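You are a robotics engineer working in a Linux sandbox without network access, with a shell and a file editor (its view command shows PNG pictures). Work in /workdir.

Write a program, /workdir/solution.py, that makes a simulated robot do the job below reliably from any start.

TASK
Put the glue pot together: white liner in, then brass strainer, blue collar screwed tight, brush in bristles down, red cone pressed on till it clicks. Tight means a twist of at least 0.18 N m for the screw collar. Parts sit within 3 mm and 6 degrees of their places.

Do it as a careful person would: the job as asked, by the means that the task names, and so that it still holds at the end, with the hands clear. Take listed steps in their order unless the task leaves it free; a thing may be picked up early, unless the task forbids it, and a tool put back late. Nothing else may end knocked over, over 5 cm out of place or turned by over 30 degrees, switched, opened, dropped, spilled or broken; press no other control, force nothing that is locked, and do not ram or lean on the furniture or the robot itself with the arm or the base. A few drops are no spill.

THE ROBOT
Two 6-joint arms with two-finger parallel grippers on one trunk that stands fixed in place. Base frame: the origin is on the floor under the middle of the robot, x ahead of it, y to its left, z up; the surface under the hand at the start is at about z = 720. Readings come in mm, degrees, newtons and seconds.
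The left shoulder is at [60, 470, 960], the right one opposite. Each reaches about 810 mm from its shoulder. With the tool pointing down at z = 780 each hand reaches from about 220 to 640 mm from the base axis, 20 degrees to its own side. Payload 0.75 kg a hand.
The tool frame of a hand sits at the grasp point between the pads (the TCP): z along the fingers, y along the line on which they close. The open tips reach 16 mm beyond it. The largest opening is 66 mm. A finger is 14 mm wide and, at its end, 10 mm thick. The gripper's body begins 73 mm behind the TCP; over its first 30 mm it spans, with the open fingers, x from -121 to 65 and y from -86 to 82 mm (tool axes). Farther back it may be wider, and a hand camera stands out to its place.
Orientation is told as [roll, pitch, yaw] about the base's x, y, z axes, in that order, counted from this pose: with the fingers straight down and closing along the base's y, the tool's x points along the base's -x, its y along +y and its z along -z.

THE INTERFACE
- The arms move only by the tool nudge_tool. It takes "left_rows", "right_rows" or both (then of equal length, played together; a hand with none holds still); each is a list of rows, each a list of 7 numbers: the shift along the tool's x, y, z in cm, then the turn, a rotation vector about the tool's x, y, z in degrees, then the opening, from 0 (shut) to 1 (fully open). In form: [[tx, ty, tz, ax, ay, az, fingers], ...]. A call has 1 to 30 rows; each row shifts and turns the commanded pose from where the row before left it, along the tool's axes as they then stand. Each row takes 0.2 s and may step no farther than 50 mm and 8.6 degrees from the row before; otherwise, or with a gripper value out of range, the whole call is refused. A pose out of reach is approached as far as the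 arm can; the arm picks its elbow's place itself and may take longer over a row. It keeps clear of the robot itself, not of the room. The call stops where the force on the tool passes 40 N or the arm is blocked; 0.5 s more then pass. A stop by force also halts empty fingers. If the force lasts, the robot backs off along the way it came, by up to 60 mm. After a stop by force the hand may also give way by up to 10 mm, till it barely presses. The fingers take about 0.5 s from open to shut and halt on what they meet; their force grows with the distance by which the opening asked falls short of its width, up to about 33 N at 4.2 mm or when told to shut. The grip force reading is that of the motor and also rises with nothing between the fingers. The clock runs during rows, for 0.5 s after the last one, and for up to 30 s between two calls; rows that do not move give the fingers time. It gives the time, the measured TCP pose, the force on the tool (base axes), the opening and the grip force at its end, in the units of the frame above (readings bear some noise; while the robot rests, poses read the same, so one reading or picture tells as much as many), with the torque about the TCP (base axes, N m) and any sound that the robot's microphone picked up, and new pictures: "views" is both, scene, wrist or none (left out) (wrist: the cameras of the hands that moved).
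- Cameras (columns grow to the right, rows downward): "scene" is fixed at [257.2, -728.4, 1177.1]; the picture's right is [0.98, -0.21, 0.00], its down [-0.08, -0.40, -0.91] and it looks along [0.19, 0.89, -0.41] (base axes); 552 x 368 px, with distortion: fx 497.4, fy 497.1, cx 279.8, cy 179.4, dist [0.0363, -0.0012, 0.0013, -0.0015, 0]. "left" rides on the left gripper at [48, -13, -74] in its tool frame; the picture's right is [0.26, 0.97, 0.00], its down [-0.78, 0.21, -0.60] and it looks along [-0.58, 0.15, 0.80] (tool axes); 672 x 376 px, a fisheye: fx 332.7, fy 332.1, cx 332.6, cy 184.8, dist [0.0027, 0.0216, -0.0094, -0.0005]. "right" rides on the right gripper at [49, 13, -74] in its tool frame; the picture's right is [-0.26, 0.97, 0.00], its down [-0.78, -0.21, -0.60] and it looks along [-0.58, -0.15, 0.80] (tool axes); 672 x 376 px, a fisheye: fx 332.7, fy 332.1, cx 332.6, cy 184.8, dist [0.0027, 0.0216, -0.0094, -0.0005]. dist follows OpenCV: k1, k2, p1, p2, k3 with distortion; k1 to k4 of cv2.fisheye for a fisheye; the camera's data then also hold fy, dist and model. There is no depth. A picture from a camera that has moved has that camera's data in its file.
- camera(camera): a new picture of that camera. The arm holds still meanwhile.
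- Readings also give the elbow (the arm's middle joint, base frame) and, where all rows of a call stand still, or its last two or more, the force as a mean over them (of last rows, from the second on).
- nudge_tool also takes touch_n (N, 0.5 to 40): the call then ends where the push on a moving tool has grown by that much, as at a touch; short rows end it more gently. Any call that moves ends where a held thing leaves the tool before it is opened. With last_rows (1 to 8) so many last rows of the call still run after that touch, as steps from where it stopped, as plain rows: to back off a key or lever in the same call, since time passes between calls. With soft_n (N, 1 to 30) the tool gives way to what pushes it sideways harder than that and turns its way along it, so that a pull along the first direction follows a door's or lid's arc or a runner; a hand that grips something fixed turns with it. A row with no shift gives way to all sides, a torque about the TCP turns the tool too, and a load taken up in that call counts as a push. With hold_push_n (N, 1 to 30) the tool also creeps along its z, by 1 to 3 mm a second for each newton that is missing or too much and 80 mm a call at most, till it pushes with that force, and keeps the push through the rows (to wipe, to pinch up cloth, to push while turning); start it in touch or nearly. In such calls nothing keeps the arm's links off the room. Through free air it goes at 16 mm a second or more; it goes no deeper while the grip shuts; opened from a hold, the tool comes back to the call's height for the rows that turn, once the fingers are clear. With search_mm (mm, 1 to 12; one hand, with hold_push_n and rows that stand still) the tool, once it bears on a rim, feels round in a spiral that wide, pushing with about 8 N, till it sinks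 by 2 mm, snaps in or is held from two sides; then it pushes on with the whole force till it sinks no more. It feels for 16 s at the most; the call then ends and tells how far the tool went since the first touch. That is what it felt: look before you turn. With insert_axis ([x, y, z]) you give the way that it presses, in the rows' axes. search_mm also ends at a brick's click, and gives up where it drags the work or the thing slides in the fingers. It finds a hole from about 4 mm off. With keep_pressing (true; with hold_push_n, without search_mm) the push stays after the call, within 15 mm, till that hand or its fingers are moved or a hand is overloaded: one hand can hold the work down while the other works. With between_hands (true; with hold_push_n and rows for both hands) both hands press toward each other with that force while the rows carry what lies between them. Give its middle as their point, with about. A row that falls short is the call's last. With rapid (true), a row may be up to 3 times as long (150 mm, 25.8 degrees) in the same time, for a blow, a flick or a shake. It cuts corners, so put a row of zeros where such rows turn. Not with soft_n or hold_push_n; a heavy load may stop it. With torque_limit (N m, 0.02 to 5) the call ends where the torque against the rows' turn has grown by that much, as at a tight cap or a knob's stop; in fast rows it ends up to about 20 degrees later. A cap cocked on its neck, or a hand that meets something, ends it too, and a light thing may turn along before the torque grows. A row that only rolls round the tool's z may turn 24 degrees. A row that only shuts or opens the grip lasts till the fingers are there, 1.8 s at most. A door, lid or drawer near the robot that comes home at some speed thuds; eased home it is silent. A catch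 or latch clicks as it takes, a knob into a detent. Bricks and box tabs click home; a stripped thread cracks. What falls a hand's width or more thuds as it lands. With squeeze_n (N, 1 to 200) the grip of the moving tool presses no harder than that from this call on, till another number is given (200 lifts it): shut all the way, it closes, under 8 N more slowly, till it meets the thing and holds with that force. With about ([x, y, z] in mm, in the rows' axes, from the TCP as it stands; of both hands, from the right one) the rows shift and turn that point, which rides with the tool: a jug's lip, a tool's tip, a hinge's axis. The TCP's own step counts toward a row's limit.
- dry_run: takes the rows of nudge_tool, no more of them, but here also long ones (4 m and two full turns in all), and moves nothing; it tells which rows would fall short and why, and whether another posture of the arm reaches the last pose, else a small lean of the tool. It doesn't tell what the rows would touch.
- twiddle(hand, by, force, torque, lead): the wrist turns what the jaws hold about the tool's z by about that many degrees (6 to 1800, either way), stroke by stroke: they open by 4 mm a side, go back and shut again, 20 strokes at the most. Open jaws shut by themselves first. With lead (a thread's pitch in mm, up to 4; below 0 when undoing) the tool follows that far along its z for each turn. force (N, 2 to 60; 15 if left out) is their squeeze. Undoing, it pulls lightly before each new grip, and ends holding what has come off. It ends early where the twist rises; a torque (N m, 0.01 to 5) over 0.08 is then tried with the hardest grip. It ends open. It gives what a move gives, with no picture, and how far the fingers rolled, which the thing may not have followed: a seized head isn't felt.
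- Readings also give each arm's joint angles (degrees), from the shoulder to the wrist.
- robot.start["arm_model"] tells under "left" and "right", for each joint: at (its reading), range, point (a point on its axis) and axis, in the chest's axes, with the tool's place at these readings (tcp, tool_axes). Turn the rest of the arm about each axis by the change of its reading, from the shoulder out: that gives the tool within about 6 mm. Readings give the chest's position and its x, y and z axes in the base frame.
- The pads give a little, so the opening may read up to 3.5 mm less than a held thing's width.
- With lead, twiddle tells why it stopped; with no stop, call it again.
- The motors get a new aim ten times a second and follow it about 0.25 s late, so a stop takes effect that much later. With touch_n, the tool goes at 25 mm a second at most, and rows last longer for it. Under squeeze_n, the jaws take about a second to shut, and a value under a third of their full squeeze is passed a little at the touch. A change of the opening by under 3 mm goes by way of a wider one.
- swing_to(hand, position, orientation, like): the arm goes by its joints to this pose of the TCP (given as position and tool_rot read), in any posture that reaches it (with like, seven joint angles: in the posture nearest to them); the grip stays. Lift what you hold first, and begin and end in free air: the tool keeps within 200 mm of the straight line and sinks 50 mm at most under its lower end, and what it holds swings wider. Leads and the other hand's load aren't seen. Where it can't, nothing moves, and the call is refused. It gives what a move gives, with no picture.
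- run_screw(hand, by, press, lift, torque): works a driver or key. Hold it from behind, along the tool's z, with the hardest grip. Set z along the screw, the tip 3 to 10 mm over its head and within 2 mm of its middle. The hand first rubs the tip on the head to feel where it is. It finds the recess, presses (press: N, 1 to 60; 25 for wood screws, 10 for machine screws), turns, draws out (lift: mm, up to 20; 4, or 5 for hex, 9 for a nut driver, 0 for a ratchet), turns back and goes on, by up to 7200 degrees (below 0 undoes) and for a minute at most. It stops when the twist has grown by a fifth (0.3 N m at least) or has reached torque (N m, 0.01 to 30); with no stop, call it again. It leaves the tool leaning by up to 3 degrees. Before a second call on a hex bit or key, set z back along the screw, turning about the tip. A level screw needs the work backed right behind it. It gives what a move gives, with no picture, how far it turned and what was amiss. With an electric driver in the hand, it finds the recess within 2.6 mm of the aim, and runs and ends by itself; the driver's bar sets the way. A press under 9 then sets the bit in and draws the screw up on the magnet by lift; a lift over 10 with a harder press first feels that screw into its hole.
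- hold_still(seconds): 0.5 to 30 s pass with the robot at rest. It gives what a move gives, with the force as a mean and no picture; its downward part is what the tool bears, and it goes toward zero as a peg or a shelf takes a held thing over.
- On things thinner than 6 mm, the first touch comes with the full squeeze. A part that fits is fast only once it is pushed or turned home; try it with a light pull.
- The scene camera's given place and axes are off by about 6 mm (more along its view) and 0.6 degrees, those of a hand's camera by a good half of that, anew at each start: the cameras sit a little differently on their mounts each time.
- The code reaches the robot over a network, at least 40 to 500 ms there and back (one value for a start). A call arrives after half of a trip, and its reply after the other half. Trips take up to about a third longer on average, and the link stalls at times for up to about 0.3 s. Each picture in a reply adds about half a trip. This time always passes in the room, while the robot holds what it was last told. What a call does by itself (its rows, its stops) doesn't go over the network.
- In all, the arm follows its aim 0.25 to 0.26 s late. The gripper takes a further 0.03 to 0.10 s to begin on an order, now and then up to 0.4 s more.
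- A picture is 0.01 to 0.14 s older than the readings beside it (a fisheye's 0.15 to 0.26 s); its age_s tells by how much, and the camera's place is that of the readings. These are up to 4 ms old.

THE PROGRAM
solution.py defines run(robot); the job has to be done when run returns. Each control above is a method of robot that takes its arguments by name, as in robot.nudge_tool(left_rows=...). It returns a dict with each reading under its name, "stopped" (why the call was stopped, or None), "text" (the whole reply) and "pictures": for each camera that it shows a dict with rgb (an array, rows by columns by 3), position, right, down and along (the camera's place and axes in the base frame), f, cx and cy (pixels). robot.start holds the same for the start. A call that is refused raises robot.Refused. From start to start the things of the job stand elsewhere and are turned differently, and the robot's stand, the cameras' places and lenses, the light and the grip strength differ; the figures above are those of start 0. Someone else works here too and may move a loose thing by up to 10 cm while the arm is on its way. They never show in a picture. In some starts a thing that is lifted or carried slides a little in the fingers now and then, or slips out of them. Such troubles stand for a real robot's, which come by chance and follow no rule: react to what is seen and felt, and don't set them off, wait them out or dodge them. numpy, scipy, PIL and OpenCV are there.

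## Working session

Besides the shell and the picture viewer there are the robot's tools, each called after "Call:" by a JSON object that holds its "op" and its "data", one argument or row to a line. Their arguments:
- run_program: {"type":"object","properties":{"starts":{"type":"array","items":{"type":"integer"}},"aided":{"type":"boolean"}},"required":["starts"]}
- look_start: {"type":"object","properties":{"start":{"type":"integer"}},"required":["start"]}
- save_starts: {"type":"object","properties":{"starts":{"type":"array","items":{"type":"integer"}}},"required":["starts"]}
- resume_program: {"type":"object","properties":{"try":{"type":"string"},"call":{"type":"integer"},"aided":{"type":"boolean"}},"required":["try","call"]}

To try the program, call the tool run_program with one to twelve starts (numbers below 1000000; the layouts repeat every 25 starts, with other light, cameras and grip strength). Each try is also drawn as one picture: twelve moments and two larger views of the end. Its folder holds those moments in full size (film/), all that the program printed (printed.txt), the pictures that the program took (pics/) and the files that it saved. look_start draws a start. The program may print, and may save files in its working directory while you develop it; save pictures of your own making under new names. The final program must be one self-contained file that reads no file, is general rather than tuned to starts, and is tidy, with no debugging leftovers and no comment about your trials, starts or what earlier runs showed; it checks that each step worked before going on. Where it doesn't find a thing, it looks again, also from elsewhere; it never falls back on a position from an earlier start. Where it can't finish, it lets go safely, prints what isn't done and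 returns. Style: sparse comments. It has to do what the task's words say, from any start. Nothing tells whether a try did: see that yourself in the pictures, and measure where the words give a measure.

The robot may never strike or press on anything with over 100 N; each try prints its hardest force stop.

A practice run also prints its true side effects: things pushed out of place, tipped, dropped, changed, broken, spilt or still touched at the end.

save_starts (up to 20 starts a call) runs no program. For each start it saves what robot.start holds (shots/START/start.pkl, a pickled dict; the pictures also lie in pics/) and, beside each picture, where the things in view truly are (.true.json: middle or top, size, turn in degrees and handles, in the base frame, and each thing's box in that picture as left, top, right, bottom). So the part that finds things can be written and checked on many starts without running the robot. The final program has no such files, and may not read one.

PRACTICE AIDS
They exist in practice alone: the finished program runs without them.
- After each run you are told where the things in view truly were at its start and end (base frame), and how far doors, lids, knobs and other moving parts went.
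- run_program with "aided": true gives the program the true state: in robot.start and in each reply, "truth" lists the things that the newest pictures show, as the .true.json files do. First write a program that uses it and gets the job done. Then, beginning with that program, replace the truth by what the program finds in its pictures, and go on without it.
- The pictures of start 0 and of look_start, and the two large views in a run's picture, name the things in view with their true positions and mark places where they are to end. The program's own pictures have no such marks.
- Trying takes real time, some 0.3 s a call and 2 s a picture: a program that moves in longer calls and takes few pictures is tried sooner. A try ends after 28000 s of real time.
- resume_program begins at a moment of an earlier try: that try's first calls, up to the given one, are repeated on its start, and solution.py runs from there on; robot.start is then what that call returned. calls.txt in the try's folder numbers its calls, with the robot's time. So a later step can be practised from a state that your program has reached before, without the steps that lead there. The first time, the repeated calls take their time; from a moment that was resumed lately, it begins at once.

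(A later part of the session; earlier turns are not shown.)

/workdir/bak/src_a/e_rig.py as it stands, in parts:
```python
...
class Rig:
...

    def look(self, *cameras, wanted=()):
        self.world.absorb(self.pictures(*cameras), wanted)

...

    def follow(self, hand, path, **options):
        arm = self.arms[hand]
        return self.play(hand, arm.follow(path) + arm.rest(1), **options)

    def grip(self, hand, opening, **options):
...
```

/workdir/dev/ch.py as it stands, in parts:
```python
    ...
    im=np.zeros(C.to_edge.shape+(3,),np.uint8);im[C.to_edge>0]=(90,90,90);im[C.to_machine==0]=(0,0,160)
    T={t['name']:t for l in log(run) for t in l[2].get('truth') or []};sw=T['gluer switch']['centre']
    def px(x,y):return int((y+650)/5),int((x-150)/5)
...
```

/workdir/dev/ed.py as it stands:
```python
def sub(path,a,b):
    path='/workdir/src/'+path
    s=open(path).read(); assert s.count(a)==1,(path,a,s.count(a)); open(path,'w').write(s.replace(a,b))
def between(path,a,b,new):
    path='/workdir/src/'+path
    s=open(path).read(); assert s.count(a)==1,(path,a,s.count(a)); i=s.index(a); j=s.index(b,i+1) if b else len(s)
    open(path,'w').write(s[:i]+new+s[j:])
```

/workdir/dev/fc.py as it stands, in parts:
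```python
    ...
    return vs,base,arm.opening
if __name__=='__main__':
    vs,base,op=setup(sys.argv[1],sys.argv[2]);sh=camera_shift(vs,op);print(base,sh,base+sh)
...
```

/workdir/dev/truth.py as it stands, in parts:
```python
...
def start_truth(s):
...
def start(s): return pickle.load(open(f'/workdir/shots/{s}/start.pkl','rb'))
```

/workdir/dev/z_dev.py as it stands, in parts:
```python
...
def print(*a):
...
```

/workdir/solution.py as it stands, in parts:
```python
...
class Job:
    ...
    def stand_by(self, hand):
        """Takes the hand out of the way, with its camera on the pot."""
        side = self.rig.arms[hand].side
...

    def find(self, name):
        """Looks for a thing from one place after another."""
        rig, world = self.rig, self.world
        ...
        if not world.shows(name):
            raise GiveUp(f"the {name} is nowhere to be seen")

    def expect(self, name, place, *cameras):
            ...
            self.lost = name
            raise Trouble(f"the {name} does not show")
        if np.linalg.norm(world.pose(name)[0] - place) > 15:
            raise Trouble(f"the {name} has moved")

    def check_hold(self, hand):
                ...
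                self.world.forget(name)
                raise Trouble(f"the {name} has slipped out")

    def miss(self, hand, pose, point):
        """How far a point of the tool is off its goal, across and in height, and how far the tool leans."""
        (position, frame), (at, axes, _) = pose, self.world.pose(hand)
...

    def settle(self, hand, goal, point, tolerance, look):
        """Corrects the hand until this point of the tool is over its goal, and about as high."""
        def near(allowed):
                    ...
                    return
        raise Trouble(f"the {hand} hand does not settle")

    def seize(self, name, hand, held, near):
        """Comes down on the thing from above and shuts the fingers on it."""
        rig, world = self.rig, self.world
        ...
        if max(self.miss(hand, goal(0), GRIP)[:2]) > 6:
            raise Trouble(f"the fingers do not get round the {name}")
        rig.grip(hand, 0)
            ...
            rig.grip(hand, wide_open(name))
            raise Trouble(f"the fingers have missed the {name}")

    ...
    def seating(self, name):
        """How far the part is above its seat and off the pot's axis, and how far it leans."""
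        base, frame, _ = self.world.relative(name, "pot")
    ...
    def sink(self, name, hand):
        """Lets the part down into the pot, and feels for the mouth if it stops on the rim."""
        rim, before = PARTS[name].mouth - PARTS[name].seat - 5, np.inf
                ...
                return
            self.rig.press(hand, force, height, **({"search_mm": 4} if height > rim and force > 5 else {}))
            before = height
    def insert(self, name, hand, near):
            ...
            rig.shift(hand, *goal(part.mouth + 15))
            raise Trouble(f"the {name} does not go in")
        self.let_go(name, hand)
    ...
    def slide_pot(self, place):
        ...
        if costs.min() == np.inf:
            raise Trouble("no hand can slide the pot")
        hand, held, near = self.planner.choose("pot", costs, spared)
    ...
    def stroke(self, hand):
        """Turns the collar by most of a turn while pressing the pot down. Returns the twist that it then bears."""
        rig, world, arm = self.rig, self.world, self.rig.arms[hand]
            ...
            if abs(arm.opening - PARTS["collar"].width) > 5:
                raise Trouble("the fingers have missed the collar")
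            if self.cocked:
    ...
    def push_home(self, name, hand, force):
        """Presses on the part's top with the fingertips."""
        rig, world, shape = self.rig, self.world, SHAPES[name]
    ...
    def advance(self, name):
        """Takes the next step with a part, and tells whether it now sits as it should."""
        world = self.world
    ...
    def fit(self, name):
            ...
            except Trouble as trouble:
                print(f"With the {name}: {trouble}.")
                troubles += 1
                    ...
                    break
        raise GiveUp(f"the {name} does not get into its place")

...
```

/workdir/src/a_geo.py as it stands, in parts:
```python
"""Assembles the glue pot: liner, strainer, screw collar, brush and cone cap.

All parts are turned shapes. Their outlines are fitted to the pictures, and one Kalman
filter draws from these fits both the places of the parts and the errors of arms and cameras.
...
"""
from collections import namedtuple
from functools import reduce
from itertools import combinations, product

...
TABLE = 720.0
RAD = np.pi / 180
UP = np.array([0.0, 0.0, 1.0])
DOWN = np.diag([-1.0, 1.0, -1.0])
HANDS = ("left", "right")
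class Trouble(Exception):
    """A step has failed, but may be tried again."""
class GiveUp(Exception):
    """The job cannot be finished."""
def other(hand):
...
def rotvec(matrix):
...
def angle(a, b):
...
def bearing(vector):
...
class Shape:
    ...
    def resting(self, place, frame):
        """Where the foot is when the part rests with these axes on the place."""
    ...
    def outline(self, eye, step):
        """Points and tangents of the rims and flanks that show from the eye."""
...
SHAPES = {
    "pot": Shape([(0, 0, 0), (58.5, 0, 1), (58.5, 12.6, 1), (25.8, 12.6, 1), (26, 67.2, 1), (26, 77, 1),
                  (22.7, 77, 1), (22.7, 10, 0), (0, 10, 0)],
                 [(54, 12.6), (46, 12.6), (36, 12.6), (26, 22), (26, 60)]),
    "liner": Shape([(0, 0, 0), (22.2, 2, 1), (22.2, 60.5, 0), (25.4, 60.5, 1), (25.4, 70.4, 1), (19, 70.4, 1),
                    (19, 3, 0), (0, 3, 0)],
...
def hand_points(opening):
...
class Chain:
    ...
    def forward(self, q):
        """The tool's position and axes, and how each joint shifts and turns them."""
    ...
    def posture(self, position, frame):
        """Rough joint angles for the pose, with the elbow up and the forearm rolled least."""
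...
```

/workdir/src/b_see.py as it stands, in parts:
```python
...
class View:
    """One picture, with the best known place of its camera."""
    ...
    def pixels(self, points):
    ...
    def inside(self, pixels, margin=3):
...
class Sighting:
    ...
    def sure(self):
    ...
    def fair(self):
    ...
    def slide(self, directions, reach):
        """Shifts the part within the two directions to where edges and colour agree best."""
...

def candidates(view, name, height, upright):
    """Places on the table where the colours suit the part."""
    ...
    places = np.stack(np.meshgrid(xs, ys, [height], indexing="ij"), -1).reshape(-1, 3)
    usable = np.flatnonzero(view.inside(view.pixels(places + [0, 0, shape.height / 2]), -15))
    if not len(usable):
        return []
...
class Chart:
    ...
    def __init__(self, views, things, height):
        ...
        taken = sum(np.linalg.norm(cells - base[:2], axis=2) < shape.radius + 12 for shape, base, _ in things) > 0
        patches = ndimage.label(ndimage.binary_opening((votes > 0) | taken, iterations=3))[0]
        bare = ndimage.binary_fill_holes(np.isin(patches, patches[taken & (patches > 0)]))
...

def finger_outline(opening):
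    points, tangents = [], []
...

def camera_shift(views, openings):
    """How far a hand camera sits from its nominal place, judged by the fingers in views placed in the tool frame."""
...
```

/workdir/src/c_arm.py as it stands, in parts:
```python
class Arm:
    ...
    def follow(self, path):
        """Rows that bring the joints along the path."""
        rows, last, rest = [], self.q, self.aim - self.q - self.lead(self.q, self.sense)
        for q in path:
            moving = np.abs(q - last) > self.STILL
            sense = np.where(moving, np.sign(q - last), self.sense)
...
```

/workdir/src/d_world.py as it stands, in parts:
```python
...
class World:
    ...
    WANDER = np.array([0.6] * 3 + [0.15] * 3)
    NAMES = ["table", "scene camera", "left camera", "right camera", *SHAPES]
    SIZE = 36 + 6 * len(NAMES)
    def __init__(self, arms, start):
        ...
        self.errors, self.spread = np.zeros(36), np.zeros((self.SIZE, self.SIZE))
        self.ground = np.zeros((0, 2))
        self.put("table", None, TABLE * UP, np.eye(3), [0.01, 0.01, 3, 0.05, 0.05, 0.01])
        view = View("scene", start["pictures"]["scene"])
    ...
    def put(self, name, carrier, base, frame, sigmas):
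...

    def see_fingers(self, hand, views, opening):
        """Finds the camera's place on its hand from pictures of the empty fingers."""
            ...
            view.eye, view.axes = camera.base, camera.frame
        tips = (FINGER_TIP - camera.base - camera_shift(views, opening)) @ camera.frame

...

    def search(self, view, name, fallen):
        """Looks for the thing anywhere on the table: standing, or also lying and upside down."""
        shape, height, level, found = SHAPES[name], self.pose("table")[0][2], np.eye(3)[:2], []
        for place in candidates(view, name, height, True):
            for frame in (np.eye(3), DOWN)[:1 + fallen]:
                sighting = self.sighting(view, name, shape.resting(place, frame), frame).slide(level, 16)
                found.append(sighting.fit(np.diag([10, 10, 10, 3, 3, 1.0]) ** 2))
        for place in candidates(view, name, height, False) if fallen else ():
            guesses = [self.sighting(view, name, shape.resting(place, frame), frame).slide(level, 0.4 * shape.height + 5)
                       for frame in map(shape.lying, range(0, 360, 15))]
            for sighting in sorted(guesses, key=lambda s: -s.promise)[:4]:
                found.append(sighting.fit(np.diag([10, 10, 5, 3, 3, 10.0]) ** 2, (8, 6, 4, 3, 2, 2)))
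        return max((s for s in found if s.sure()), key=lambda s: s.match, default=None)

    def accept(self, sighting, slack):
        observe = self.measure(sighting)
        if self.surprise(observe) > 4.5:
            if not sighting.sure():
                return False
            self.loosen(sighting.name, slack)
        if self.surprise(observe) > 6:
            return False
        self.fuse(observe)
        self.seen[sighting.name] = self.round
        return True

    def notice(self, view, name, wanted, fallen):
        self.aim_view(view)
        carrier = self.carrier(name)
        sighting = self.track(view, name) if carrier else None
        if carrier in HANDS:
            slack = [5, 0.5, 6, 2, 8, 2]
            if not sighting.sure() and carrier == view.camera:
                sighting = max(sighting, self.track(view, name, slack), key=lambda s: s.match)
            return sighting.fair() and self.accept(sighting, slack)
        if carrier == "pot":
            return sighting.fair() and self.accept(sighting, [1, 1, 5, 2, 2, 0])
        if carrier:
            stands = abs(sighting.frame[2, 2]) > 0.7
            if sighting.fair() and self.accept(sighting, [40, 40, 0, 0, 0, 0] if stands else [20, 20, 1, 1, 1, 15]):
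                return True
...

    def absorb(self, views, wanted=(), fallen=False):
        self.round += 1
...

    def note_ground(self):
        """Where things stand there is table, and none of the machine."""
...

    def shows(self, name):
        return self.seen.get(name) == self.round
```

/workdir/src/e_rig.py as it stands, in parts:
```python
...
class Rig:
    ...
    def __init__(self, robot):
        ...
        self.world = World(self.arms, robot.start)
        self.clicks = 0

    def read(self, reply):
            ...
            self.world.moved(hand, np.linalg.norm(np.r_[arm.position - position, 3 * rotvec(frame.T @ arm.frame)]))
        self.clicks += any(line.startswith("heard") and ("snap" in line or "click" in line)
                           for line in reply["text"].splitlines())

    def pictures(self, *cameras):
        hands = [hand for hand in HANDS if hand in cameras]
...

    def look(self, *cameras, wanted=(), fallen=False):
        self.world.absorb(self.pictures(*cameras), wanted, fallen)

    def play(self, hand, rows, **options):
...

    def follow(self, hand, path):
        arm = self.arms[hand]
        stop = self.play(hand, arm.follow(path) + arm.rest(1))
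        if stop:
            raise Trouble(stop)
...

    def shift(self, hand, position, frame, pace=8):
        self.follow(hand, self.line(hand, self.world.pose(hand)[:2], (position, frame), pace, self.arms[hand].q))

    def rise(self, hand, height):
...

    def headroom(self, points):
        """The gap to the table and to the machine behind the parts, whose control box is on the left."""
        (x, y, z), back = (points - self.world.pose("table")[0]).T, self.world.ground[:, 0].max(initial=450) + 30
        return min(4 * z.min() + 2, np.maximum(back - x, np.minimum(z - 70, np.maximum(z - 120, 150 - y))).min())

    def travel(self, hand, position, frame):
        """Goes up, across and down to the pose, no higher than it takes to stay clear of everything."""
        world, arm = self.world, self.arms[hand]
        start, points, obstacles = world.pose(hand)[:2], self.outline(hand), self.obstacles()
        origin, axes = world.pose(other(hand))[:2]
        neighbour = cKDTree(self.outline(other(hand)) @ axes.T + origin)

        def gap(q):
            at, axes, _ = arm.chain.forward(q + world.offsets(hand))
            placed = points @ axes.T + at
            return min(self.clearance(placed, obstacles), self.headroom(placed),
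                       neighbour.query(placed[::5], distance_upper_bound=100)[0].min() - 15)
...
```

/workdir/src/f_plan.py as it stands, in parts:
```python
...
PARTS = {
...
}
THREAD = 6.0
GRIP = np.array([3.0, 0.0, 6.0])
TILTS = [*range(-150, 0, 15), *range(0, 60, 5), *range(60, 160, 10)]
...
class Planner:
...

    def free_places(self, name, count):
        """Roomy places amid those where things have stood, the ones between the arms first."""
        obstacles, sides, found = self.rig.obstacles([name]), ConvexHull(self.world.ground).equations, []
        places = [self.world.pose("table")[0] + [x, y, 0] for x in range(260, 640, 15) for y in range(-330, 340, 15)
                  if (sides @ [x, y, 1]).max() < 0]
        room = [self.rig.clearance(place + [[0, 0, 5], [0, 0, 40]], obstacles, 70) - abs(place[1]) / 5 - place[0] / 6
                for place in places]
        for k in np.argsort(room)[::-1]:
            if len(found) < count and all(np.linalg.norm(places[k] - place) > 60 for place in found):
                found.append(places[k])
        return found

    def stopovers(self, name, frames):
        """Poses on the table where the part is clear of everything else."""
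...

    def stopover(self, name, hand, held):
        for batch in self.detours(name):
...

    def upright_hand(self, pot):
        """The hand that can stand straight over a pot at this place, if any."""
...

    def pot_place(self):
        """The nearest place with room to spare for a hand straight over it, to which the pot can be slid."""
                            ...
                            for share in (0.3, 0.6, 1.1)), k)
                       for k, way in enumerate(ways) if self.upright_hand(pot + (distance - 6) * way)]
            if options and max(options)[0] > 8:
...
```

```bash
cd /workdir/dev && python - <<'E'
from ed import *
# chart
between('b_see.py','        patches = ndimage.label(','def finger_outline','''        patches = ndimage.label(ndimage.binary_opening((votes > 0) | taken, iterations=4))[0]
        bare = ndimage.binary_fill_holes(np.isin(patches, patches[taken & (patches > 0)]))
        front = cells[..., 0] < np.mean([base[0] for _, base, _ in things])
        self.margins = [self.STEP * (ndimage.distance_transform_edt(free) - ndimage.distance_transform_edt(~free))
                        for free in (bare, bare | front)]
        self.places = points.reshape(*bare.shape, 3)[::3, ::3].reshape(-1, 3)

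    def margin(self, points, machine=False):
        """How far the points are inside the bare table's edge, or short of the machine."""
        cells = (np.atleast_2d(points)[:, :2] - self.FIRST) / self.STEP
        return ndimage.map_coordinates(self.margins[machine], cells.T, order=1, mode="nearest")


''')
# arm
sub('c_arm.py','''        for q in path:
            moving''','''        if np.linalg.norm(self.chain.forward(last)[2][:3] @ rest) > 12:
            rest = 0 * rest
        for q in path:
            moving''')
sub('c_arm.py','''"""Rows that bring the joints along the path."""''','''"""Rows that bring the joints along the path. A lag that the lead leaves is kept, unless something blocks."""''')
# world
sub('d_world.py','''        self.ground = np.zeros((0, 2))
''','''        self.chart = None
''')
between('d_world.py','    def note_ground(self):','    def shows','')
sub('d_world.py','def see_fingers(self, hand, views, opening):','def see_fingers(self, hand, views, openings):')
sub('d_world.py','camera_shift(views, opening)','camera_shift(views, openings)')
between('d_world.py','    def search(self, view, name, fallen):','    def absorb','''    def search(self, view, name, fallen):
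        """Looks for the thing anywhere on the table: standing, or also lying and upside down."""
        shape, height, level, found = SHAPES[name], self.pose("table")[0][2], np.eye(3)[:2], []

        def places(upright):
            return candidates(view, name, height, upright, self.chart)

        for place in places(True):
            for frame in (np.eye(3), DOWN)[:1 + fallen]:
                sighting = self.sighting(view, name, shape.resting(place, frame), frame).slide(level, 16)
                found.append(sighting.fit(np.diag([10, 10, 10, 3, 3, 1.0]) ** 2))
        for place in places(False) if fallen else ():
            guesses = [self.sighting(view, name, shape.resting(place, frame), frame).slide(level, 0.4 * shape.height + 5)
                       for frame in map(shape.lying, range(0, 360, 15))]
            for sighting in sorted(guesses, key=lambda s: -s.promise)[:4]:
                found.append(sighting.fit(np.diag([10, 10, 5, 5, 5, 10.0]) ** 2, (8, 6, 4, 3, 2, 2)))
        return max((s for s in found if s.sure()), key=lambda s: s.match, default=None)

    def accept(self, sighting, *slacks):
        """Takes the sighting in. If it is clear but surprising, the thing has moved: by one slack after the other."""
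        observe = self.measure(sighting)
        for slack in slacks:
            if self.surprise(observe) > 4.2 and sighting.sure():
                self.loosen(sighting.name, slack)
        if self.surprise(observe) > (6 if sighting.sure() else 4.2):
            return False
        self.fuse(observe)
        self.seen[sighting.name] = self.round
        return True

    def notice(self, view, name, wanted, fallen):
        self.aim_view(view)
        carrier, propped = self.carrier(name), [5, 5, 8, 6, 6, 0]
        sighting = self.track(view, name) if carrier else None
        if carrier in (*HANDS, "pot"):
            slack = [2, 2, 8, 3, 3, 0] if carrier == "pot" else [5, 2, 6, 3, 8, 3]
            if not sighting.sure() and (wanted or carrier == view.camera):
                sighting = max(sighting, self.track(view, name, slack), key=lambda s: s.match)
            return sighting.fair() and self.accept(sighting, slack)
        if carrier:
            stands = abs(sighting.frame[2, 2]) > 0.7
            if sighting.fair() and self.accept(sighting, [40, 40, 0, 0, 0, 0] if stands else [20, 20, 1, 1, 1, 15], propped):
                return True
            if not wanted and sighting.count < 40:
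                return False
        sighting = self.search(view, name, wanted and fallen)
        if not sighting:
            return False
        if not carrier or self.surprise(self.measure(sighting)) > 4.2:
            self.set_down(name, sighting.base, sighting.frame, 80)
        return self.accept(sighting, propped)

''')
sub('b_see.py','def candidates(view, name, height, upright):','def candidates(view, name, height, upright, chart):')
sub('b_see.py','''    usable = np.flatnonzero(view.inside(view.pixels(places + [0, 0, shape.height / 2]), -15))
''','''    usable = view.inside(view.pixels(places + [0, 0, shape.height / 2]), -15)
    usable = np.flatnonzero(usable & (chart.margin(places) > -10 if chart else True))
''')
# rig
sub('e_rig.py','        self.clicks = 0\n','        self.latched = False\n')
between('e_rig.py','        self.clicks += any(','    def pictures','''        for word in re.findall(r"\\w+", " ".join(re.findall(r"heard:(.*)", reply["text"]))):
            self.latched = word in ("snap", "click") or (self.latched and word != "pop")

''')
sub('a_geo.py','from collections import','import re\nfrom collections import')
sub('e_rig.py','''    def follow(self, hand, path):
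        arm = self.arms[hand]
        stop = self.play(hand, arm.follow(path) + arm.rest(1))
''','''    def follow(self, hand, path, **options):
        arm = self.arms[hand]
        stop = self.play(hand, arm.follow(path) + arm.rest(1), **options)
''')
sub('e_rig.py','''    def shift(self, hand, position, frame, pace=8):
        self.follow(hand, self.line(hand, self.world.pose(hand)[:2], (position, frame), pace, self.arms[hand].q))
''','''    def shift(self, hand, position, frame, pace=8, **options):
        path = self.line(hand, self.world.pose(hand)[:2], (position, frame), pace, self.arms[hand].q)
        self.follow(hand, path, **options)
''')
between('e_rig.py','    def headroom(self, points):','    def travel','''    def headroom(self, points):
        """The gap to the table and to the machine, which grows taller towards its back."""
        height, chart = points[:, 2] - self.world.pose("table")[0][2], self.world.chart
        margin = chart.margin(points, machine=True) if chart else np.zeros(len(points))
        return min(4 * height.min() + 2, np.maximum(margin, height - 120 - np.clip(-60 - margin, 0, 60)).min())

    def withdraw(self, hand):
        """Lifts the hand till it is free to move sideways and to shut its fingers."""
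        position, frame, _ = self.world.pose(hand)
        points = np.vstack([self.outline(hand), hand_points(0)]) @ frame.T + position
        obstacles = self.obstacles()
        height = next((h for h in range(0, 140, 5) if self.clearance(points + h * UP, obstacles) > 10), 140)
        if height:
            self.rise(hand, height + 5)

''')
# planner
between('f_plan.py','    def free_places(self, name, count):','    def stopovers','''    def free_places(self, name, count):
        """Roomy places well inside the table's edges, the ones between the arms first."""
        obstacles, chart, found = self.rig.obstacles([name]), self.world.chart, []
        places = chart.places[(chart.margin(chart.places) > 60) & (np.abs(chart.places[:, 1]) < 340)]
        room = [self.rig.clearance(place + [[0, 0, 5], [0, 0, 40]], obstacles, 70) - abs(place[1]) / 5 - place[0] / 6
                for place in places]
        for k in np.argsort(room)[::-1]:
            if len(found) < count and all(np.linalg.norm(places[k] - place) > 60 for place in found):
                found.append(places[k])
        return found

''')
between('f_plan.py','    def upright_hand(self, pot):','    def pot_place','''    def upright_hand(self, pot, slack=0):
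        """The hand that can stand straight over a pot at this place, if any."""
        stretch, hand = min((self.rig.arms[hand].chain.stretch(pot + 128 * UP, DOWN), hand) for hand in HANDS)
        return hand if stretch < self.rig.REACH + slack else None

''')
sub('f_plan.py','''                       for k, way in enumerate(ways) if self.upright_hand(pot + (distance - 6) * way)]''','''                       for k, way in enumerate(ways) if self.upright_hand(pot + distance * way, -6)
                       and self.world.chart.margin(pot + distance * way) > 45]''')
E
cat > ../src/g_job.py <<'E'
class Job:
    """The steps of the job. Each reads from the world's state what is to be done, so any can be tried again."""

    def __init__(self, robot):
        self.rig = Rig(robot)
        self.world, self.planner = self.rig.world, Planner(self.rig)
        self.start = {camera: View(camera, picture) for camera, picture in robot.start["pictures"].items()}
        self.turned, self.cocked = 0.0, False
        self.lost, self.tries = None, 0

    def survey(self):
        """Finds the things, the table, and each hand's camera against its fingers."""
        rig, world, scene = self.rig, self.world, self.start["scene"]
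        world.absorb([scene, *(self.start[hand] for hand in HANDS)])
        charted = [scene]
        for hand, arm in rig.arms.items():
            views, openings = [self.start[hand]], [arm.opening]
            for opening, (x, y, z), heading, tilt in ((53, (330, 300, 1050), 0, -35), (38, (370, 200, 990), -40, 0)):
                arm.grip = opening / 66
                rig.travel(hand, np.array([x, y * arm.side, z]), leaning(heading * arm.side, tilt))
                views += rig.pictures(hand)
                openings.append(arm.opening)
            world.see_fingers(hand, [copy(view) for view in views], openings)
            world.absorb(views[1:], SHAPES)
            arm.grip = 1.0
            self.stand_by(hand)
            charted += views[1:] + rig.look(hand, wanted=SHAPES)
        if "pot" not in world.nodes:
            self.find("pot")
        scene.eye, scene.axes, _ = world.pose("scene camera")
        world.chart = Chart(charted, rig.obstacles(), world.pose("table")[0][2])

    def stand_by(self, hand):
        """Takes the hand out of the way, with its camera on the pot."""
        side = self.rig.arms[hand].side
        pot = self.world.pose("pot")[0] if "pot" in self.world.nodes else np.array([450, 0, TABLE])
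        position = np.array([360, side * max(370, side * pot[1] + 300), 990])
        towards = pot + 50 * UP - position
        tilt = np.clip(np.arctan2(np.hypot(*towards[:2]) + 60, 60 - towards[2]) / RAD - 38, 0, 25)
        if np.linalg.norm(self.world.pose(hand)[0] - position) > 40:
            self.rig.travel(hand, position, leaning(bearing(towards), tilt))

    def spot(self, name, *cameras):
        """Looks for a thing on the table and then on the pot."""
        world, views = self.world, self.rig.pictures(*cameras)
        world.absorb(views, [name], fallen=name != "pot")
        if not world.shows(name) and name != "pot":
            world.put(name, "pot", PARTS[name].seat * UP, np.eye(3), [1.5, 1.5, 5, 2, 2, 0.1])
            for view in views:
                world.aim_view(view)
                sighting = world.track(view, name)
                if sighting.sure() and sighting.colour > 0.5:
                    world.accept(sighting)
            if not world.shows(name):
                world.forget(name)
        return world.shows(name)

    def find(self, name):
        """Looks for a thing from one place after another."""
        rig = self.rig
        self.lost = None
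        if self.spot(name, *HANDS, "scene"):
            return
        for (x, y, heading, tilt), hand in product(LOOKOUTS, HANDS):
            if not self.world.carried_by(hand):
                side = rig.arms[hand].side
                self.stand_by(other(hand))
                rig.travel(hand, np.array([x, y * side, 1000]), leaning(heading * side, tilt))
                if self.spot(name, hand, "scene"):
                    return
        raise GiveUp(f"the {name} is nowhere to be seen")

    def expect(self, name, place, *cameras):
        """Makes sure that a thing is still about where it was."""
        rig, world = self.rig, self.world
        rig.look(*cameras, wanted=[name])
        if not world.shows(name):
            rig.look(*HANDS, "scene", wanted=[name])
        if not world.shows(name):
            self.lost = name
            raise Trouble(f"the {name} does not show")
        if np.linalg.norm(world.pose(name)[0] - place) > 15:
            raise Trouble(f"the {name} has moved")

    def has_slipped(self, name):
        return self.rig.arms[self.world.carrier(name)].opening < 0.5 * PARTS[name].width

    def check_hold(self, name):
        if self.has_slipped(name):
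            raise Trouble(f"the {name} has slipped out")

    def recover(self):
        """Gets the hands free after a step has failed, and lets what has fallen come to rest."""
        rig, world = self.rig, self.world
        for hand, arm in rig.arms.items():
            for name in filter(self.has_slipped, world.carried_by(hand)):
                world.forget(name)
                arm.grip = 1.0
                rig.play(hand, arm.rest(25))
            rig.withdraw(hand)

    def miss(self, hand, pose, point):
        """How far a point of the tool is off its goal, across and in height, and how far the tool leans."""
        (position, frame), (at, axes, _) = pose, self.world.pose(hand)
        miss = position + frame @ point - at - axes @ point
        return np.array([np.hypot(*miss[:2]), abs(miss[2]), np.hypot(*rotvec(frame @ axes.T)[:2])])

    def settle(self, hand, goal, point, tolerance, look):
        """Corrects the hand until this point of the tool is over its goal, and about as high."""
        for attempt in range(8):
            allowed = (tolerance + 0.2 * attempt) * np.array([1, 3, 0.8])
            self.rig.hop(hand, *goal())
            miss = self.miss(hand, goal(), point)
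            if miss[1] > 10:
                raise Trouble(f"something is in the way of the {hand} hand")
            if (miss < allowed).all():
                look()
                if (self.miss(hand, goal(), point) < allowed + [0.3, 1, 0.2]).all():
                    return
        raise Trouble(f"the {hand} hand does not settle")

    def seize(self, name, hand, held, near):
        """Comes down on the thing from above and shuts the fingers on it."""
        rig, world = self.rig, self.world
        base = world.pose(name)[0]

        def goal(height):
            foot, axes, _ = world.pose(name)
            return holding_pose(held, foot + height * UP, axes[:, 2], near)

        def look():
            self.expect(name, base, hand)

        self.stand_by(other(hand))
        top = max((SHAPES[part].hull @ world.pose(part)[1][2]).max() + world.pose(part)[0][2]
                  for part in [name, *world.carried_by(name)])
        above = top + 18 - goal(0)[0][2] - near[2] @ GRIP
        rig.arms[hand].grip = wide_open(name) / 66
        position, axes = goal(above + 20)
        rig.travel(hand, rig.within_reach(hand, position - 70 * axes[:, 2] * [1, 1, 0], axes), axes)
        look()
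        self.settle(hand, lambda: goal(above), GRIP, 1.5, look)
        rig.shift(hand, *goal(0), touch_n=GENTLE)
        look()
        if max(self.miss(hand, goal(0), GRIP)[:2]) > 4:
            rig.shift(hand, *goal(0), touch_n=GENTLE)
        if max(self.miss(hand, goal(0), GRIP)[:2]) > 6:
            raise Trouble(f"the fingers do not get round the {name}")
        rig.grip(hand, 0)
        if not 0.6 * PARTS[name].width < rig.arms[hand].opening < PARTS[name].width + 9:
            rig.grip(hand, wide_open(name))
            raise Trouble(f"the fingers have missed the {name}")

    def pick(self, name, hand, held, near):
        self.seize(name, hand, held, near)
        self.world.hand_over(name, hand, [1.5, 1, 1.5, 1.5, 2, 1.5])
        self.rig.rise(hand, 25)
        self.rig.look(hand)

    def let_go(self, name, hand):
        self.rig.grip(hand, wide_open(name))
        self.rig.withdraw(hand)

    def put_down(self, name, hand, pose, near):
        rig, world = self.rig, self.world

        def goal(height):
            return holding_pose(self.held(name), pose[0] + height * UP, pose[1], near)

        rig.travel(hand, *goal(30))
        rig.look(hand)
        self.check_hold(name)
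        self.settle(hand, lambda: goal(5), self.held(name)[0], 3, lambda: None)
        rig.press(hand, 4, 8)
        self.check_hold(name)
        world.set_down(name, *world.pose(name)[:2], 4)
        self.let_go(name, hand)
        rig.look(hand, wanted=[name])

    def held(self, name):
        node = self.world.nodes[name]
        return node.base, node.frame[:, 2]

    def seating(self, name):
        """How far the part is above its seat and off the pot's axis, and how far it leans."""
        base, frame, _ = self.world.relative(name, "pot")
        middle = base + 0.6 * SHAPES[name].height * frame[:, 2]
        return base[2] - PARTS[name].seat, np.hypot(*middle[:2]), angle(frame[:, 2], UP)

    def sink(self, name, hand):
        """Lets the part down into the pot, and feels for the mouth if it stops on the rim."""
        rim, before = PARTS[name].mouth - PARTS[name].seat - 6, np.inf
        for force in (5, 6, 7, 7):
            height = self.seating(name)[0]
            if height < 12 or before - 2 < height < rim:
                return
            feel = {"search_mm": min(4 + self.tries, 8)} if height > rim and force > 5 else {}
            self.rig.press(hand, force, height, **feel)
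            before = height

    def insert(self, name, hand, near):
        rig, world, part = self.rig, self.world, PARTS[name]
        place = world.pose("pot")[0]

        def goal(height):
            base, frame, _ = world.pose("pot")
            return holding_pose(self.held(name), base + height * frame[:, 2], frame[:, 2], near)

        def look():
            self.check_hold(name)
            self.expect("pot", place, hand, other(hand))

        def settle(height, tolerance):
            self.settle(hand, lambda: goal(height), self.held(name)[0], tolerance, look)

        self.stand_by(other(hand))
        rig.travel(hand, *goal(part.mouth + 30))
        look()
        settle(part.mouth + 7, 2 if name == "cone" else 1.1)
        if name == "brush":
            rig.shift(hand, *goal(part.seat + 22), touch_n=GENTLE)
            settle(part.seat + 2.5, 0.7)
        elif name == "cone":
            rig.shift(hand, *goal(part.seat + 34), touch_n=GENTLE)
            settle(part.seat + 14, 0.9)
            rig.press(hand, 5, 16)
        else:
            self.sink(name, hand)
        look()
        height, offset, _ = self.seating(name)
        if height > max(0.45 * (part.mouth - part.seat), 12) or offset > 5:
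            rig.shift(hand, *goal(part.mouth + 15))
            world.loosen(name, [2] * 6)
            raise Trouble(f"the {name} does not go in")
        loose = {"collar": THREAD, "cone": 1.5}.get(name, 0)
        world.put(name, "pot", (part.seat + loose) * UP, np.eye(3),
                  [2, 2, 1, 0.3, 0.3, 0.1] if name == "brush" else [0.8, 0.8, 1.5, 0.7, 0.7, 0.1])
        self.let_go(name, hand)

    def deliver(self, name):
        hand = self.world.carrier(name)
        self.check_hold(name)
        cost, near = self.planner.at_pot(name, hand, self.held(name))
        if cost < np.inf:
            self.insert(name, hand, near)
        else:
            self.put_down(name, hand, *self.planner.stopover(name, hand, self.held(name)))

    def slide_pot(self):
        """Slides the pot to where a hand can stand straight over it."""
        rig, world, spared = self.rig, self.world, ["pot", *self.world.carried_by("pot")]
        name, base = "collar" if "collar" in spared else "pot", world.pose("pot")[0]
        way = self.planner.pot_place() - base
        costs = sum(self.planner.costs(name, (world.pose(name)[0] + shift, UP), spared) for shift in (0, way))
        if costs.min() == np.inf:
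            raise Trouble("no hand can slide the pot")
        hand, held, near = self.planner.choose(name, costs, spared)
        self.seize(name, hand, held, near)
        position, axes, _ = world.pose(hand)
        try:
            rig.shift(hand, position + way, axes, 4)
        finally:
            world.set_down("pot", base + world.pose(hand)[0] - position, np.eye(3), 4)
            self.let_go(name, hand)
        self.expect("pot", base + way, hand, other(hand))

    def hover(self, hand, point, height, frame, tolerance):
        """Brings this point of the tool onto the pot's axis, this high above the pot's foot."""
        place = self.world.pose("pot")[0]

        def goal(higher=0):
            return self.world.pose("pot")[0] + (height + higher) * UP - frame @ point, frame

        def look():
            self.expect("pot", place, hand, other(hand))

        self.stand_by(other(hand))
        self.rig.travel(hand, self.rig.within_reach(hand, *goal(15)), frame)
        self.settle(hand, goal, point, tolerance, look)
        return goal

    def stroke(self, hand):
        """Turns the collar by most of a turn while pressing the pot down. Returns the twist that it then bears."""
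        rig, world, arm = self.rig, self.world, self.rig.arms[hand]
        top = PARTS["collar"].seat + self.seating("collar")[0] + SHOULDER
        sense = -1 if self.cocked else 1
        heading = sense * 160 - arm.chain.posture(world.pose("pot")[0] + top * UP, DOWN)[5]
        arm.grip = 1.0
        goal = self.hover(hand, np.array([0, 0, 16]), top + 7, leaning(heading, 0), 1.0)
        rig.shift(hand, *goal(-28), touch_n=GENTLE)
        rig.grip(hand, 0)
        before, twists = arm.q[5], [0.0]
        try:
            if abs(arm.opening - PARTS["collar"].width) > 5:
                raise Trouble("the fingers have missed the collar")
            if self.cocked:
                rig.roll(hand, -min(self.turned + 40, 300), 8, hold_push_n=3)
            else:
                quick = np.clip(850 - self.turned, 0, 300)
                stop = quick and rig.roll(hand, quick, 10, hold_push_n=8, torque_limit=0.2)
                stop = stop or (quick < 300 and rig.roll(hand, 300 - quick, 4, hold_push_n=8, torque_limit=0.2))
                while stop and len(twists) < 16 and twists[-1] < 0.4:
                    rig.roll(hand, 1, 0.5, hold_push_n=8)
                    twists.append(arm.twist)
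        finally:
            self.turned = max(0.0, self.turned + before - arm.q[5])
            world.nodes["collar"].base[2] -= (before - arm.q[5]) / 180
            world.loosen("collar", [0.2, 0.2, 1, 0.5, 0.5, 0])
            world.loosen("pot", [1.5, 1.5, 0, 0, 0, 0])
            self.let_go("collar", hand)
        return max(twists[-1] - 0.1, np.mean(twists[-3:]))

    def tighten(self, hand):
        """Makes one stroke, and tells whether the collar is then down and tight. A cocked one is undone next."""
        resists = self.stroke(hand) > 0.27
        height, _, lean = self.inspect("collar")
        self.cocked = resists and (height > 2.5 or lean > 4)
        return resists and not self.cocked

    def push_home(self, name, force):
        """Presses on the part's top with the fingertips."""
        rig, world, shape = self.rig, self.world, SHAPES[name]
        pot, top = world.pose("pot")[0], PARTS[name].seat + self.seating(name)[0] + shape.height
        poses = [(hand, leaning(bearing(pot - arm.chain.shoulder), tilt))
                 for tilt in range(0, 50, 10) for hand, arm in rig.arms.items()]
        hand, frame = min(poses, key=lambda pose: rig.strain(pose[0], pot + (top + 20) * UP, pose[1], 20)
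                          + angle(pose[1][:, 2], -UP))
        rig.arms[hand].grip = (10 if name == "cone" else 2 * shape.radius - 12) / 66
        self.hover(hand, np.array([3 + 5 * (frame[2, 0] < -0.1), 0, 16]), top + 7, frame, 1.2)
        rig.press(hand, force, 30)
        world.loosen(name, [0.5, 0.5, 3, 1, 1, 0])
        rig.rise(hand, 30)

    def inspect(self, name):
        """Looks at a part on the pot, if need be with both hands out of the way."""
        rig, world = self.rig, self.world
        rig.look(*HANDS, wanted=["pot", name])
        if not world.shows(name):
            for hand in HANDS:
                self.stand_by(hand)
            rig.look(*HANDS, "scene", wanted=["pot", name])
        if not world.shows(name):
            self.lost = name
            raise Trouble(f"the {name} does not show on the pot")
        return self.seating(name)

    def seat(self, name):
        """Checks a part on the pot, and mends what is amiss. Tells whether nothing was."""
        height, offset, lean = self.inspect(name)
        sits = abs(height) < 2.2 and offset < min(1.7 + 0.3 * self.tries, 2.6) and lean < 4
        if sits and (name != "cone" or self.rig.latched):
            return True
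        self.tries += 1
        if name == "brush":
            spared = ["pot", *self.world.carried_by("pot")]
            self.pick(name, *self.planner.choose(name, self.planner.costs(name), spared))
        else:
            self.push_home(name, min(12 + 4 * self.tries, 28) if name == "cone" else 8)
        return False

    def advance(self, name):
        """Takes the next step with a part, and tells whether it now sits as it should."""
        world = self.world
        for thing in ("pot", name):
            if thing not in world.nodes or thing == self.lost:
                self.find(thing)
        carrier = world.carrier(name)
        hand = self.planner.upright_hand(world.pose("pot")[0], 7 if carrier == "pot" else 0)
        if carrier in HANDS:
            self.deliver(name)
        elif name == "collar" and not hand:
            self.slide_pot()
        elif carrier == "table":
            self.pick(name, *self.planner.pickup(name))
        else:
            return self.tighten(hand) if name == "collar" else self.seat(name)
        return False

    def fit(self, name):
        self.tries, self.rig.latched, failed = 0, False, False
        for _ in range(30):
            try:
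                if failed:
                    self.recover()
                failed = False
                if self.advance(name):
                    return
            except Trouble as trouble:
                print(f"With the {name}: {trouble}.")
                self.tries, failed = self.tries + 1, True
            if self.tries > 8:
                break
        raise GiveUp(f"the {name} does not get into its place")

    def leave(self, hand):
        """Puts down what the hand still holds, and takes it clear."""
        world, planner = self.world, self.planner
        self.recover()
        for name in world.carried_by(hand):
            self.put_down(name, hand, *planner.stopover(name, hand, self.held(name), onward=False))
        self.stand_by(hand)


GENTLE = 14
LOOKOUTS = [(360, 370, -70, 15), (370, 200, -40, 0), (330, 250, 0, -35), (380, 100, 40, 0), (330, 100, -90, -10)]
ORDER = ("liner", "strainer", "collar", "brush", "cone")


def run(robot):
    job, left = Job(robot), list(ORDER)
    try:
        job.survey()
        while left:
            job.fit(left[0])
            left.pop(0)
    except (GiveUp, Trouble, robot.Refused) as reason:
        print(f"Giving up: {reason}.")
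    for hand in sorted(HANDS, key=lambda hand: job.world.pose(hand)[0][2]):
        try:
            job.leave(hand)
        except (Trouble, robot.Refused) as reason:
            print(f"The {hand} hand is not clear: {reason}.")
    print("Not done: " + ", ".join(left) + "." if left else "The glue pot is put together.")
E
python - <<'E'
from ed import *
sub('a_geo.py','from functools import','from copy import copy\nfrom functools import')
sub('e_rig.py','''        self.world.absorb(self.pictures(*cameras), wanted, fallen)
''','''        views = self.pictures(*cameras)
        self.world.absorb(views, wanted)
        return views
''')
sub('e_rig.py','def look(self, *cameras, wanted=(), fallen=False):','def look(self, *cameras, wanted=()):')
sub('f_plan.py','THREAD = 6.0\n','THREAD, SHOULDER = 6.0, 29.7\n')
between('f_plan.py','    def stopover(self, name, hand, held):','    def upright_hand','''    def stopover(self, name, hand, held, onward=True):
        """Where and how to put a held part down: so that it can go on to the pot from there, or just anywhere."""
        for batch in self.detours(name):
            options = [(*self.handiest(name, hand, held, *pose), rest if onward else 0, pose) for pose, _, rest in batch]
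            best = min(options, key=lambda option: option[0] + option[2], default=None)
            if best and best[0] + best[2] < np.inf:
                return best[3], best[1]
        raise Trouble(f"there is no place for the {name} on its way")

''')
E
cat > p0.py <<'E'
from lib import *
import time
class R:pass
def fake(s):
    r=R();r.start=start(s);j=Job(r);T=start_truth(s);w=j.world
    for n in SHAPES:
        if n in T:w.put(n,'table',[*T[n]['centre'][:2],0],np.eye(3),[1]*6)
    sw=T['gluer switch']['centre'] if 'gluer switch' in T else {15:(682,255),19:(682,305)}[s]
    C=Chart.__new__(Chart);cells=np.moveaxis(np.indices((150,260)),0,-1)*5+C.FIRST;x,y=cells[...,0],cells[...,1]
    bare=(x>sw[0]-325)&(x<sw[0]+90)&~((x>sw[0]-45)&(y>sw[1]-45))&(y>sw[1]-850)&(y<sw[1]+340);front=x<sw[0]-180
    C.margins=[5*(ndimage.distance_transform_edt(f)-ndimage.distance_transform_edt(~f)) for f in(bare,bare|front)]
    C.places=np.dstack([cells,0*x+720.])[::3,::3].reshape(-1,3);w.chart=C
    return j
def tilt_of(held):return np.arctan2(-held[1][0],-held[1][2])/RAD
if __name__=='__main__':
  for s in (map(int,sys.argv[1:]) if sys.argv[1:] else range(25)):
    j=fake(s);P=j.planner;w=j.world
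    t=time.time();out=[]
    for n in ORDER:
        pot=w.pose('pot')[0]
        if n=='collar' and not P.upright_hand(pot):
            try:
                pl=P.pot_place();sp=w.carried_by('pot');c=sum(P.costs('pot',(b,UP),sp) for b in (pot,pl))
                out.append(f'SLIDE {np.linalg.norm(pl-pot):.0f} {HANDS[c.argmin()//len(TILTS)][0]}{TILTS[c.argmin()%len(TILTS)]} c{c.min():.0f}');w.set_down('pot',pl,np.eye(3),1)
            except Trouble as e:out.append(str(e))
        try:
            h,held,near=P.pickup(n);c=P.at_pot(n,h,held)[0]
            out.append(f'{n[:3]} {h[0]}{tilt_of(held):.0f}'+(' RELAY '+str(P.stopover(n,h,held)[0][0]) if c==np.inf else f' c{c:.0f}'))
        except Trouble as e:out.append(n+' NONE')
        w.put(n,'pot',PARTS[n].seat*UP,np.eye(3),[1]*6)
    print(s,' | '.join(out),round(time.time()-t,1),flush=True)
E
OMP_NUM_THREADS=1 python p0.py
```

```text
0 lin l35 c26 | str l35 c26 | col r0 c3 | bru r15 c8 | con r0 c6 14.9
1 lin l0 c0 | str l0 c0 | col r15 c8 | bru r10 c14 | con r5 c13 17.7
2 lin l0 c0 | str l0 c0 | col r25 c21 | bru r30 c25 | con l15 c8 13.1
3 lin l5 c3 | str l0 c2 | col l10 c5 | bru l30 c17 | con r30 c25 11.4
4 lin l5 c10 | str l15 c8 | col r20 c20 | bru r30 c22 | con r40 c23 10.1
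5 lin l0 c10 | str l40 c27 | col l0 c8 | bru l30 c15 | con l10 c7 14.4
6 lin l0 c0 | str l0 c0 | col l25 c15 | bru l30 c18 | con r25 c22 13.8
7 lin l0 c0 | str l5 c3 | col l35 c23 | bru l40 c26 | con l0 c0 13.4
8 lin l35 c26 | str l25 RELAY [420.  40. 720.] | col r5 c10 | bru l40 c28 | cone NONE 31.7
9 lin l25 c13 | str l15 c12 | SLIDE 25 l10 c16 | col r35 c25 | bru l10 c12 | con r35 c26 12.8
10 lin l0 c4 | str l5 c3 | col r15 c18 | bru r25 c20 | con r20 c19 16.8
11 lin l20 c17 | str l20 c18 | col r0 c0 | bru r5 c3 | con r0 c0 13.5
12 lin l15 c17 | str l15 c18 | SLIDE 40 r10 c20 | col r0 c10 | bru r35 c21 | con r15 c8 14.8
13 lin l10 c12 | str l20 c10 | SLIDE 15 l10 c17 | col r25 c21 | bru l10 c13 | con r30 c22 16.2
14 lin l0 c0 | str l0 c0 | col r15 c16 | bru l0 c0 | con r20 c17 15.7
15 lin l25 c13 | str l15 c17 | SLIDE 20 r10 c15 | col r0 c10 | bru r10 c13 | con r15 c8 15.0
16 lin l5 c13 | str r30 c23 | SLIDE 15 l10 c15 | col l20 c10 | bru l20 c10 | con r30 c22 15.6
17 lin l5 c3 | str l0 c3 | col r15 c16 | bru r20 c20 | con r20 c16 14.9
18 lin l15 RELAY [375. -65. 720.] | str r15 c14 | SLIDE 35 r10 c19 | col l0 RELAY [375.  -5. 720.] | bru r20 c10 | con r10 c9 59.8
19 lin l35 c24 | str l35 c25 | SLIDE 25 r10 c17 | col r0 c10 | bru r30 c16 | con r15 c8 10.9
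20 lin l0 c0 | str l0 c0 | col l0 c0 | bru l15 c8 | con l25 c16 14.8
21 lin l0 c10 | str l5 c9 | col r15 c14 | bru r20 c18 | con l10 c8 11.3
22 lin l0 c0 | str l0 c0 | col r15 c15 | bru l5 c3 | con l0 c0 16.6
23 lin r20 c11 | str r15 c8 | col r0 c0 | bru r0 c0 | con r0 c0 14.6
24 lin l30 c24 | str l30 c25 | col r20 c10 | bru l35 c26 | con r10 c7 11.2
```

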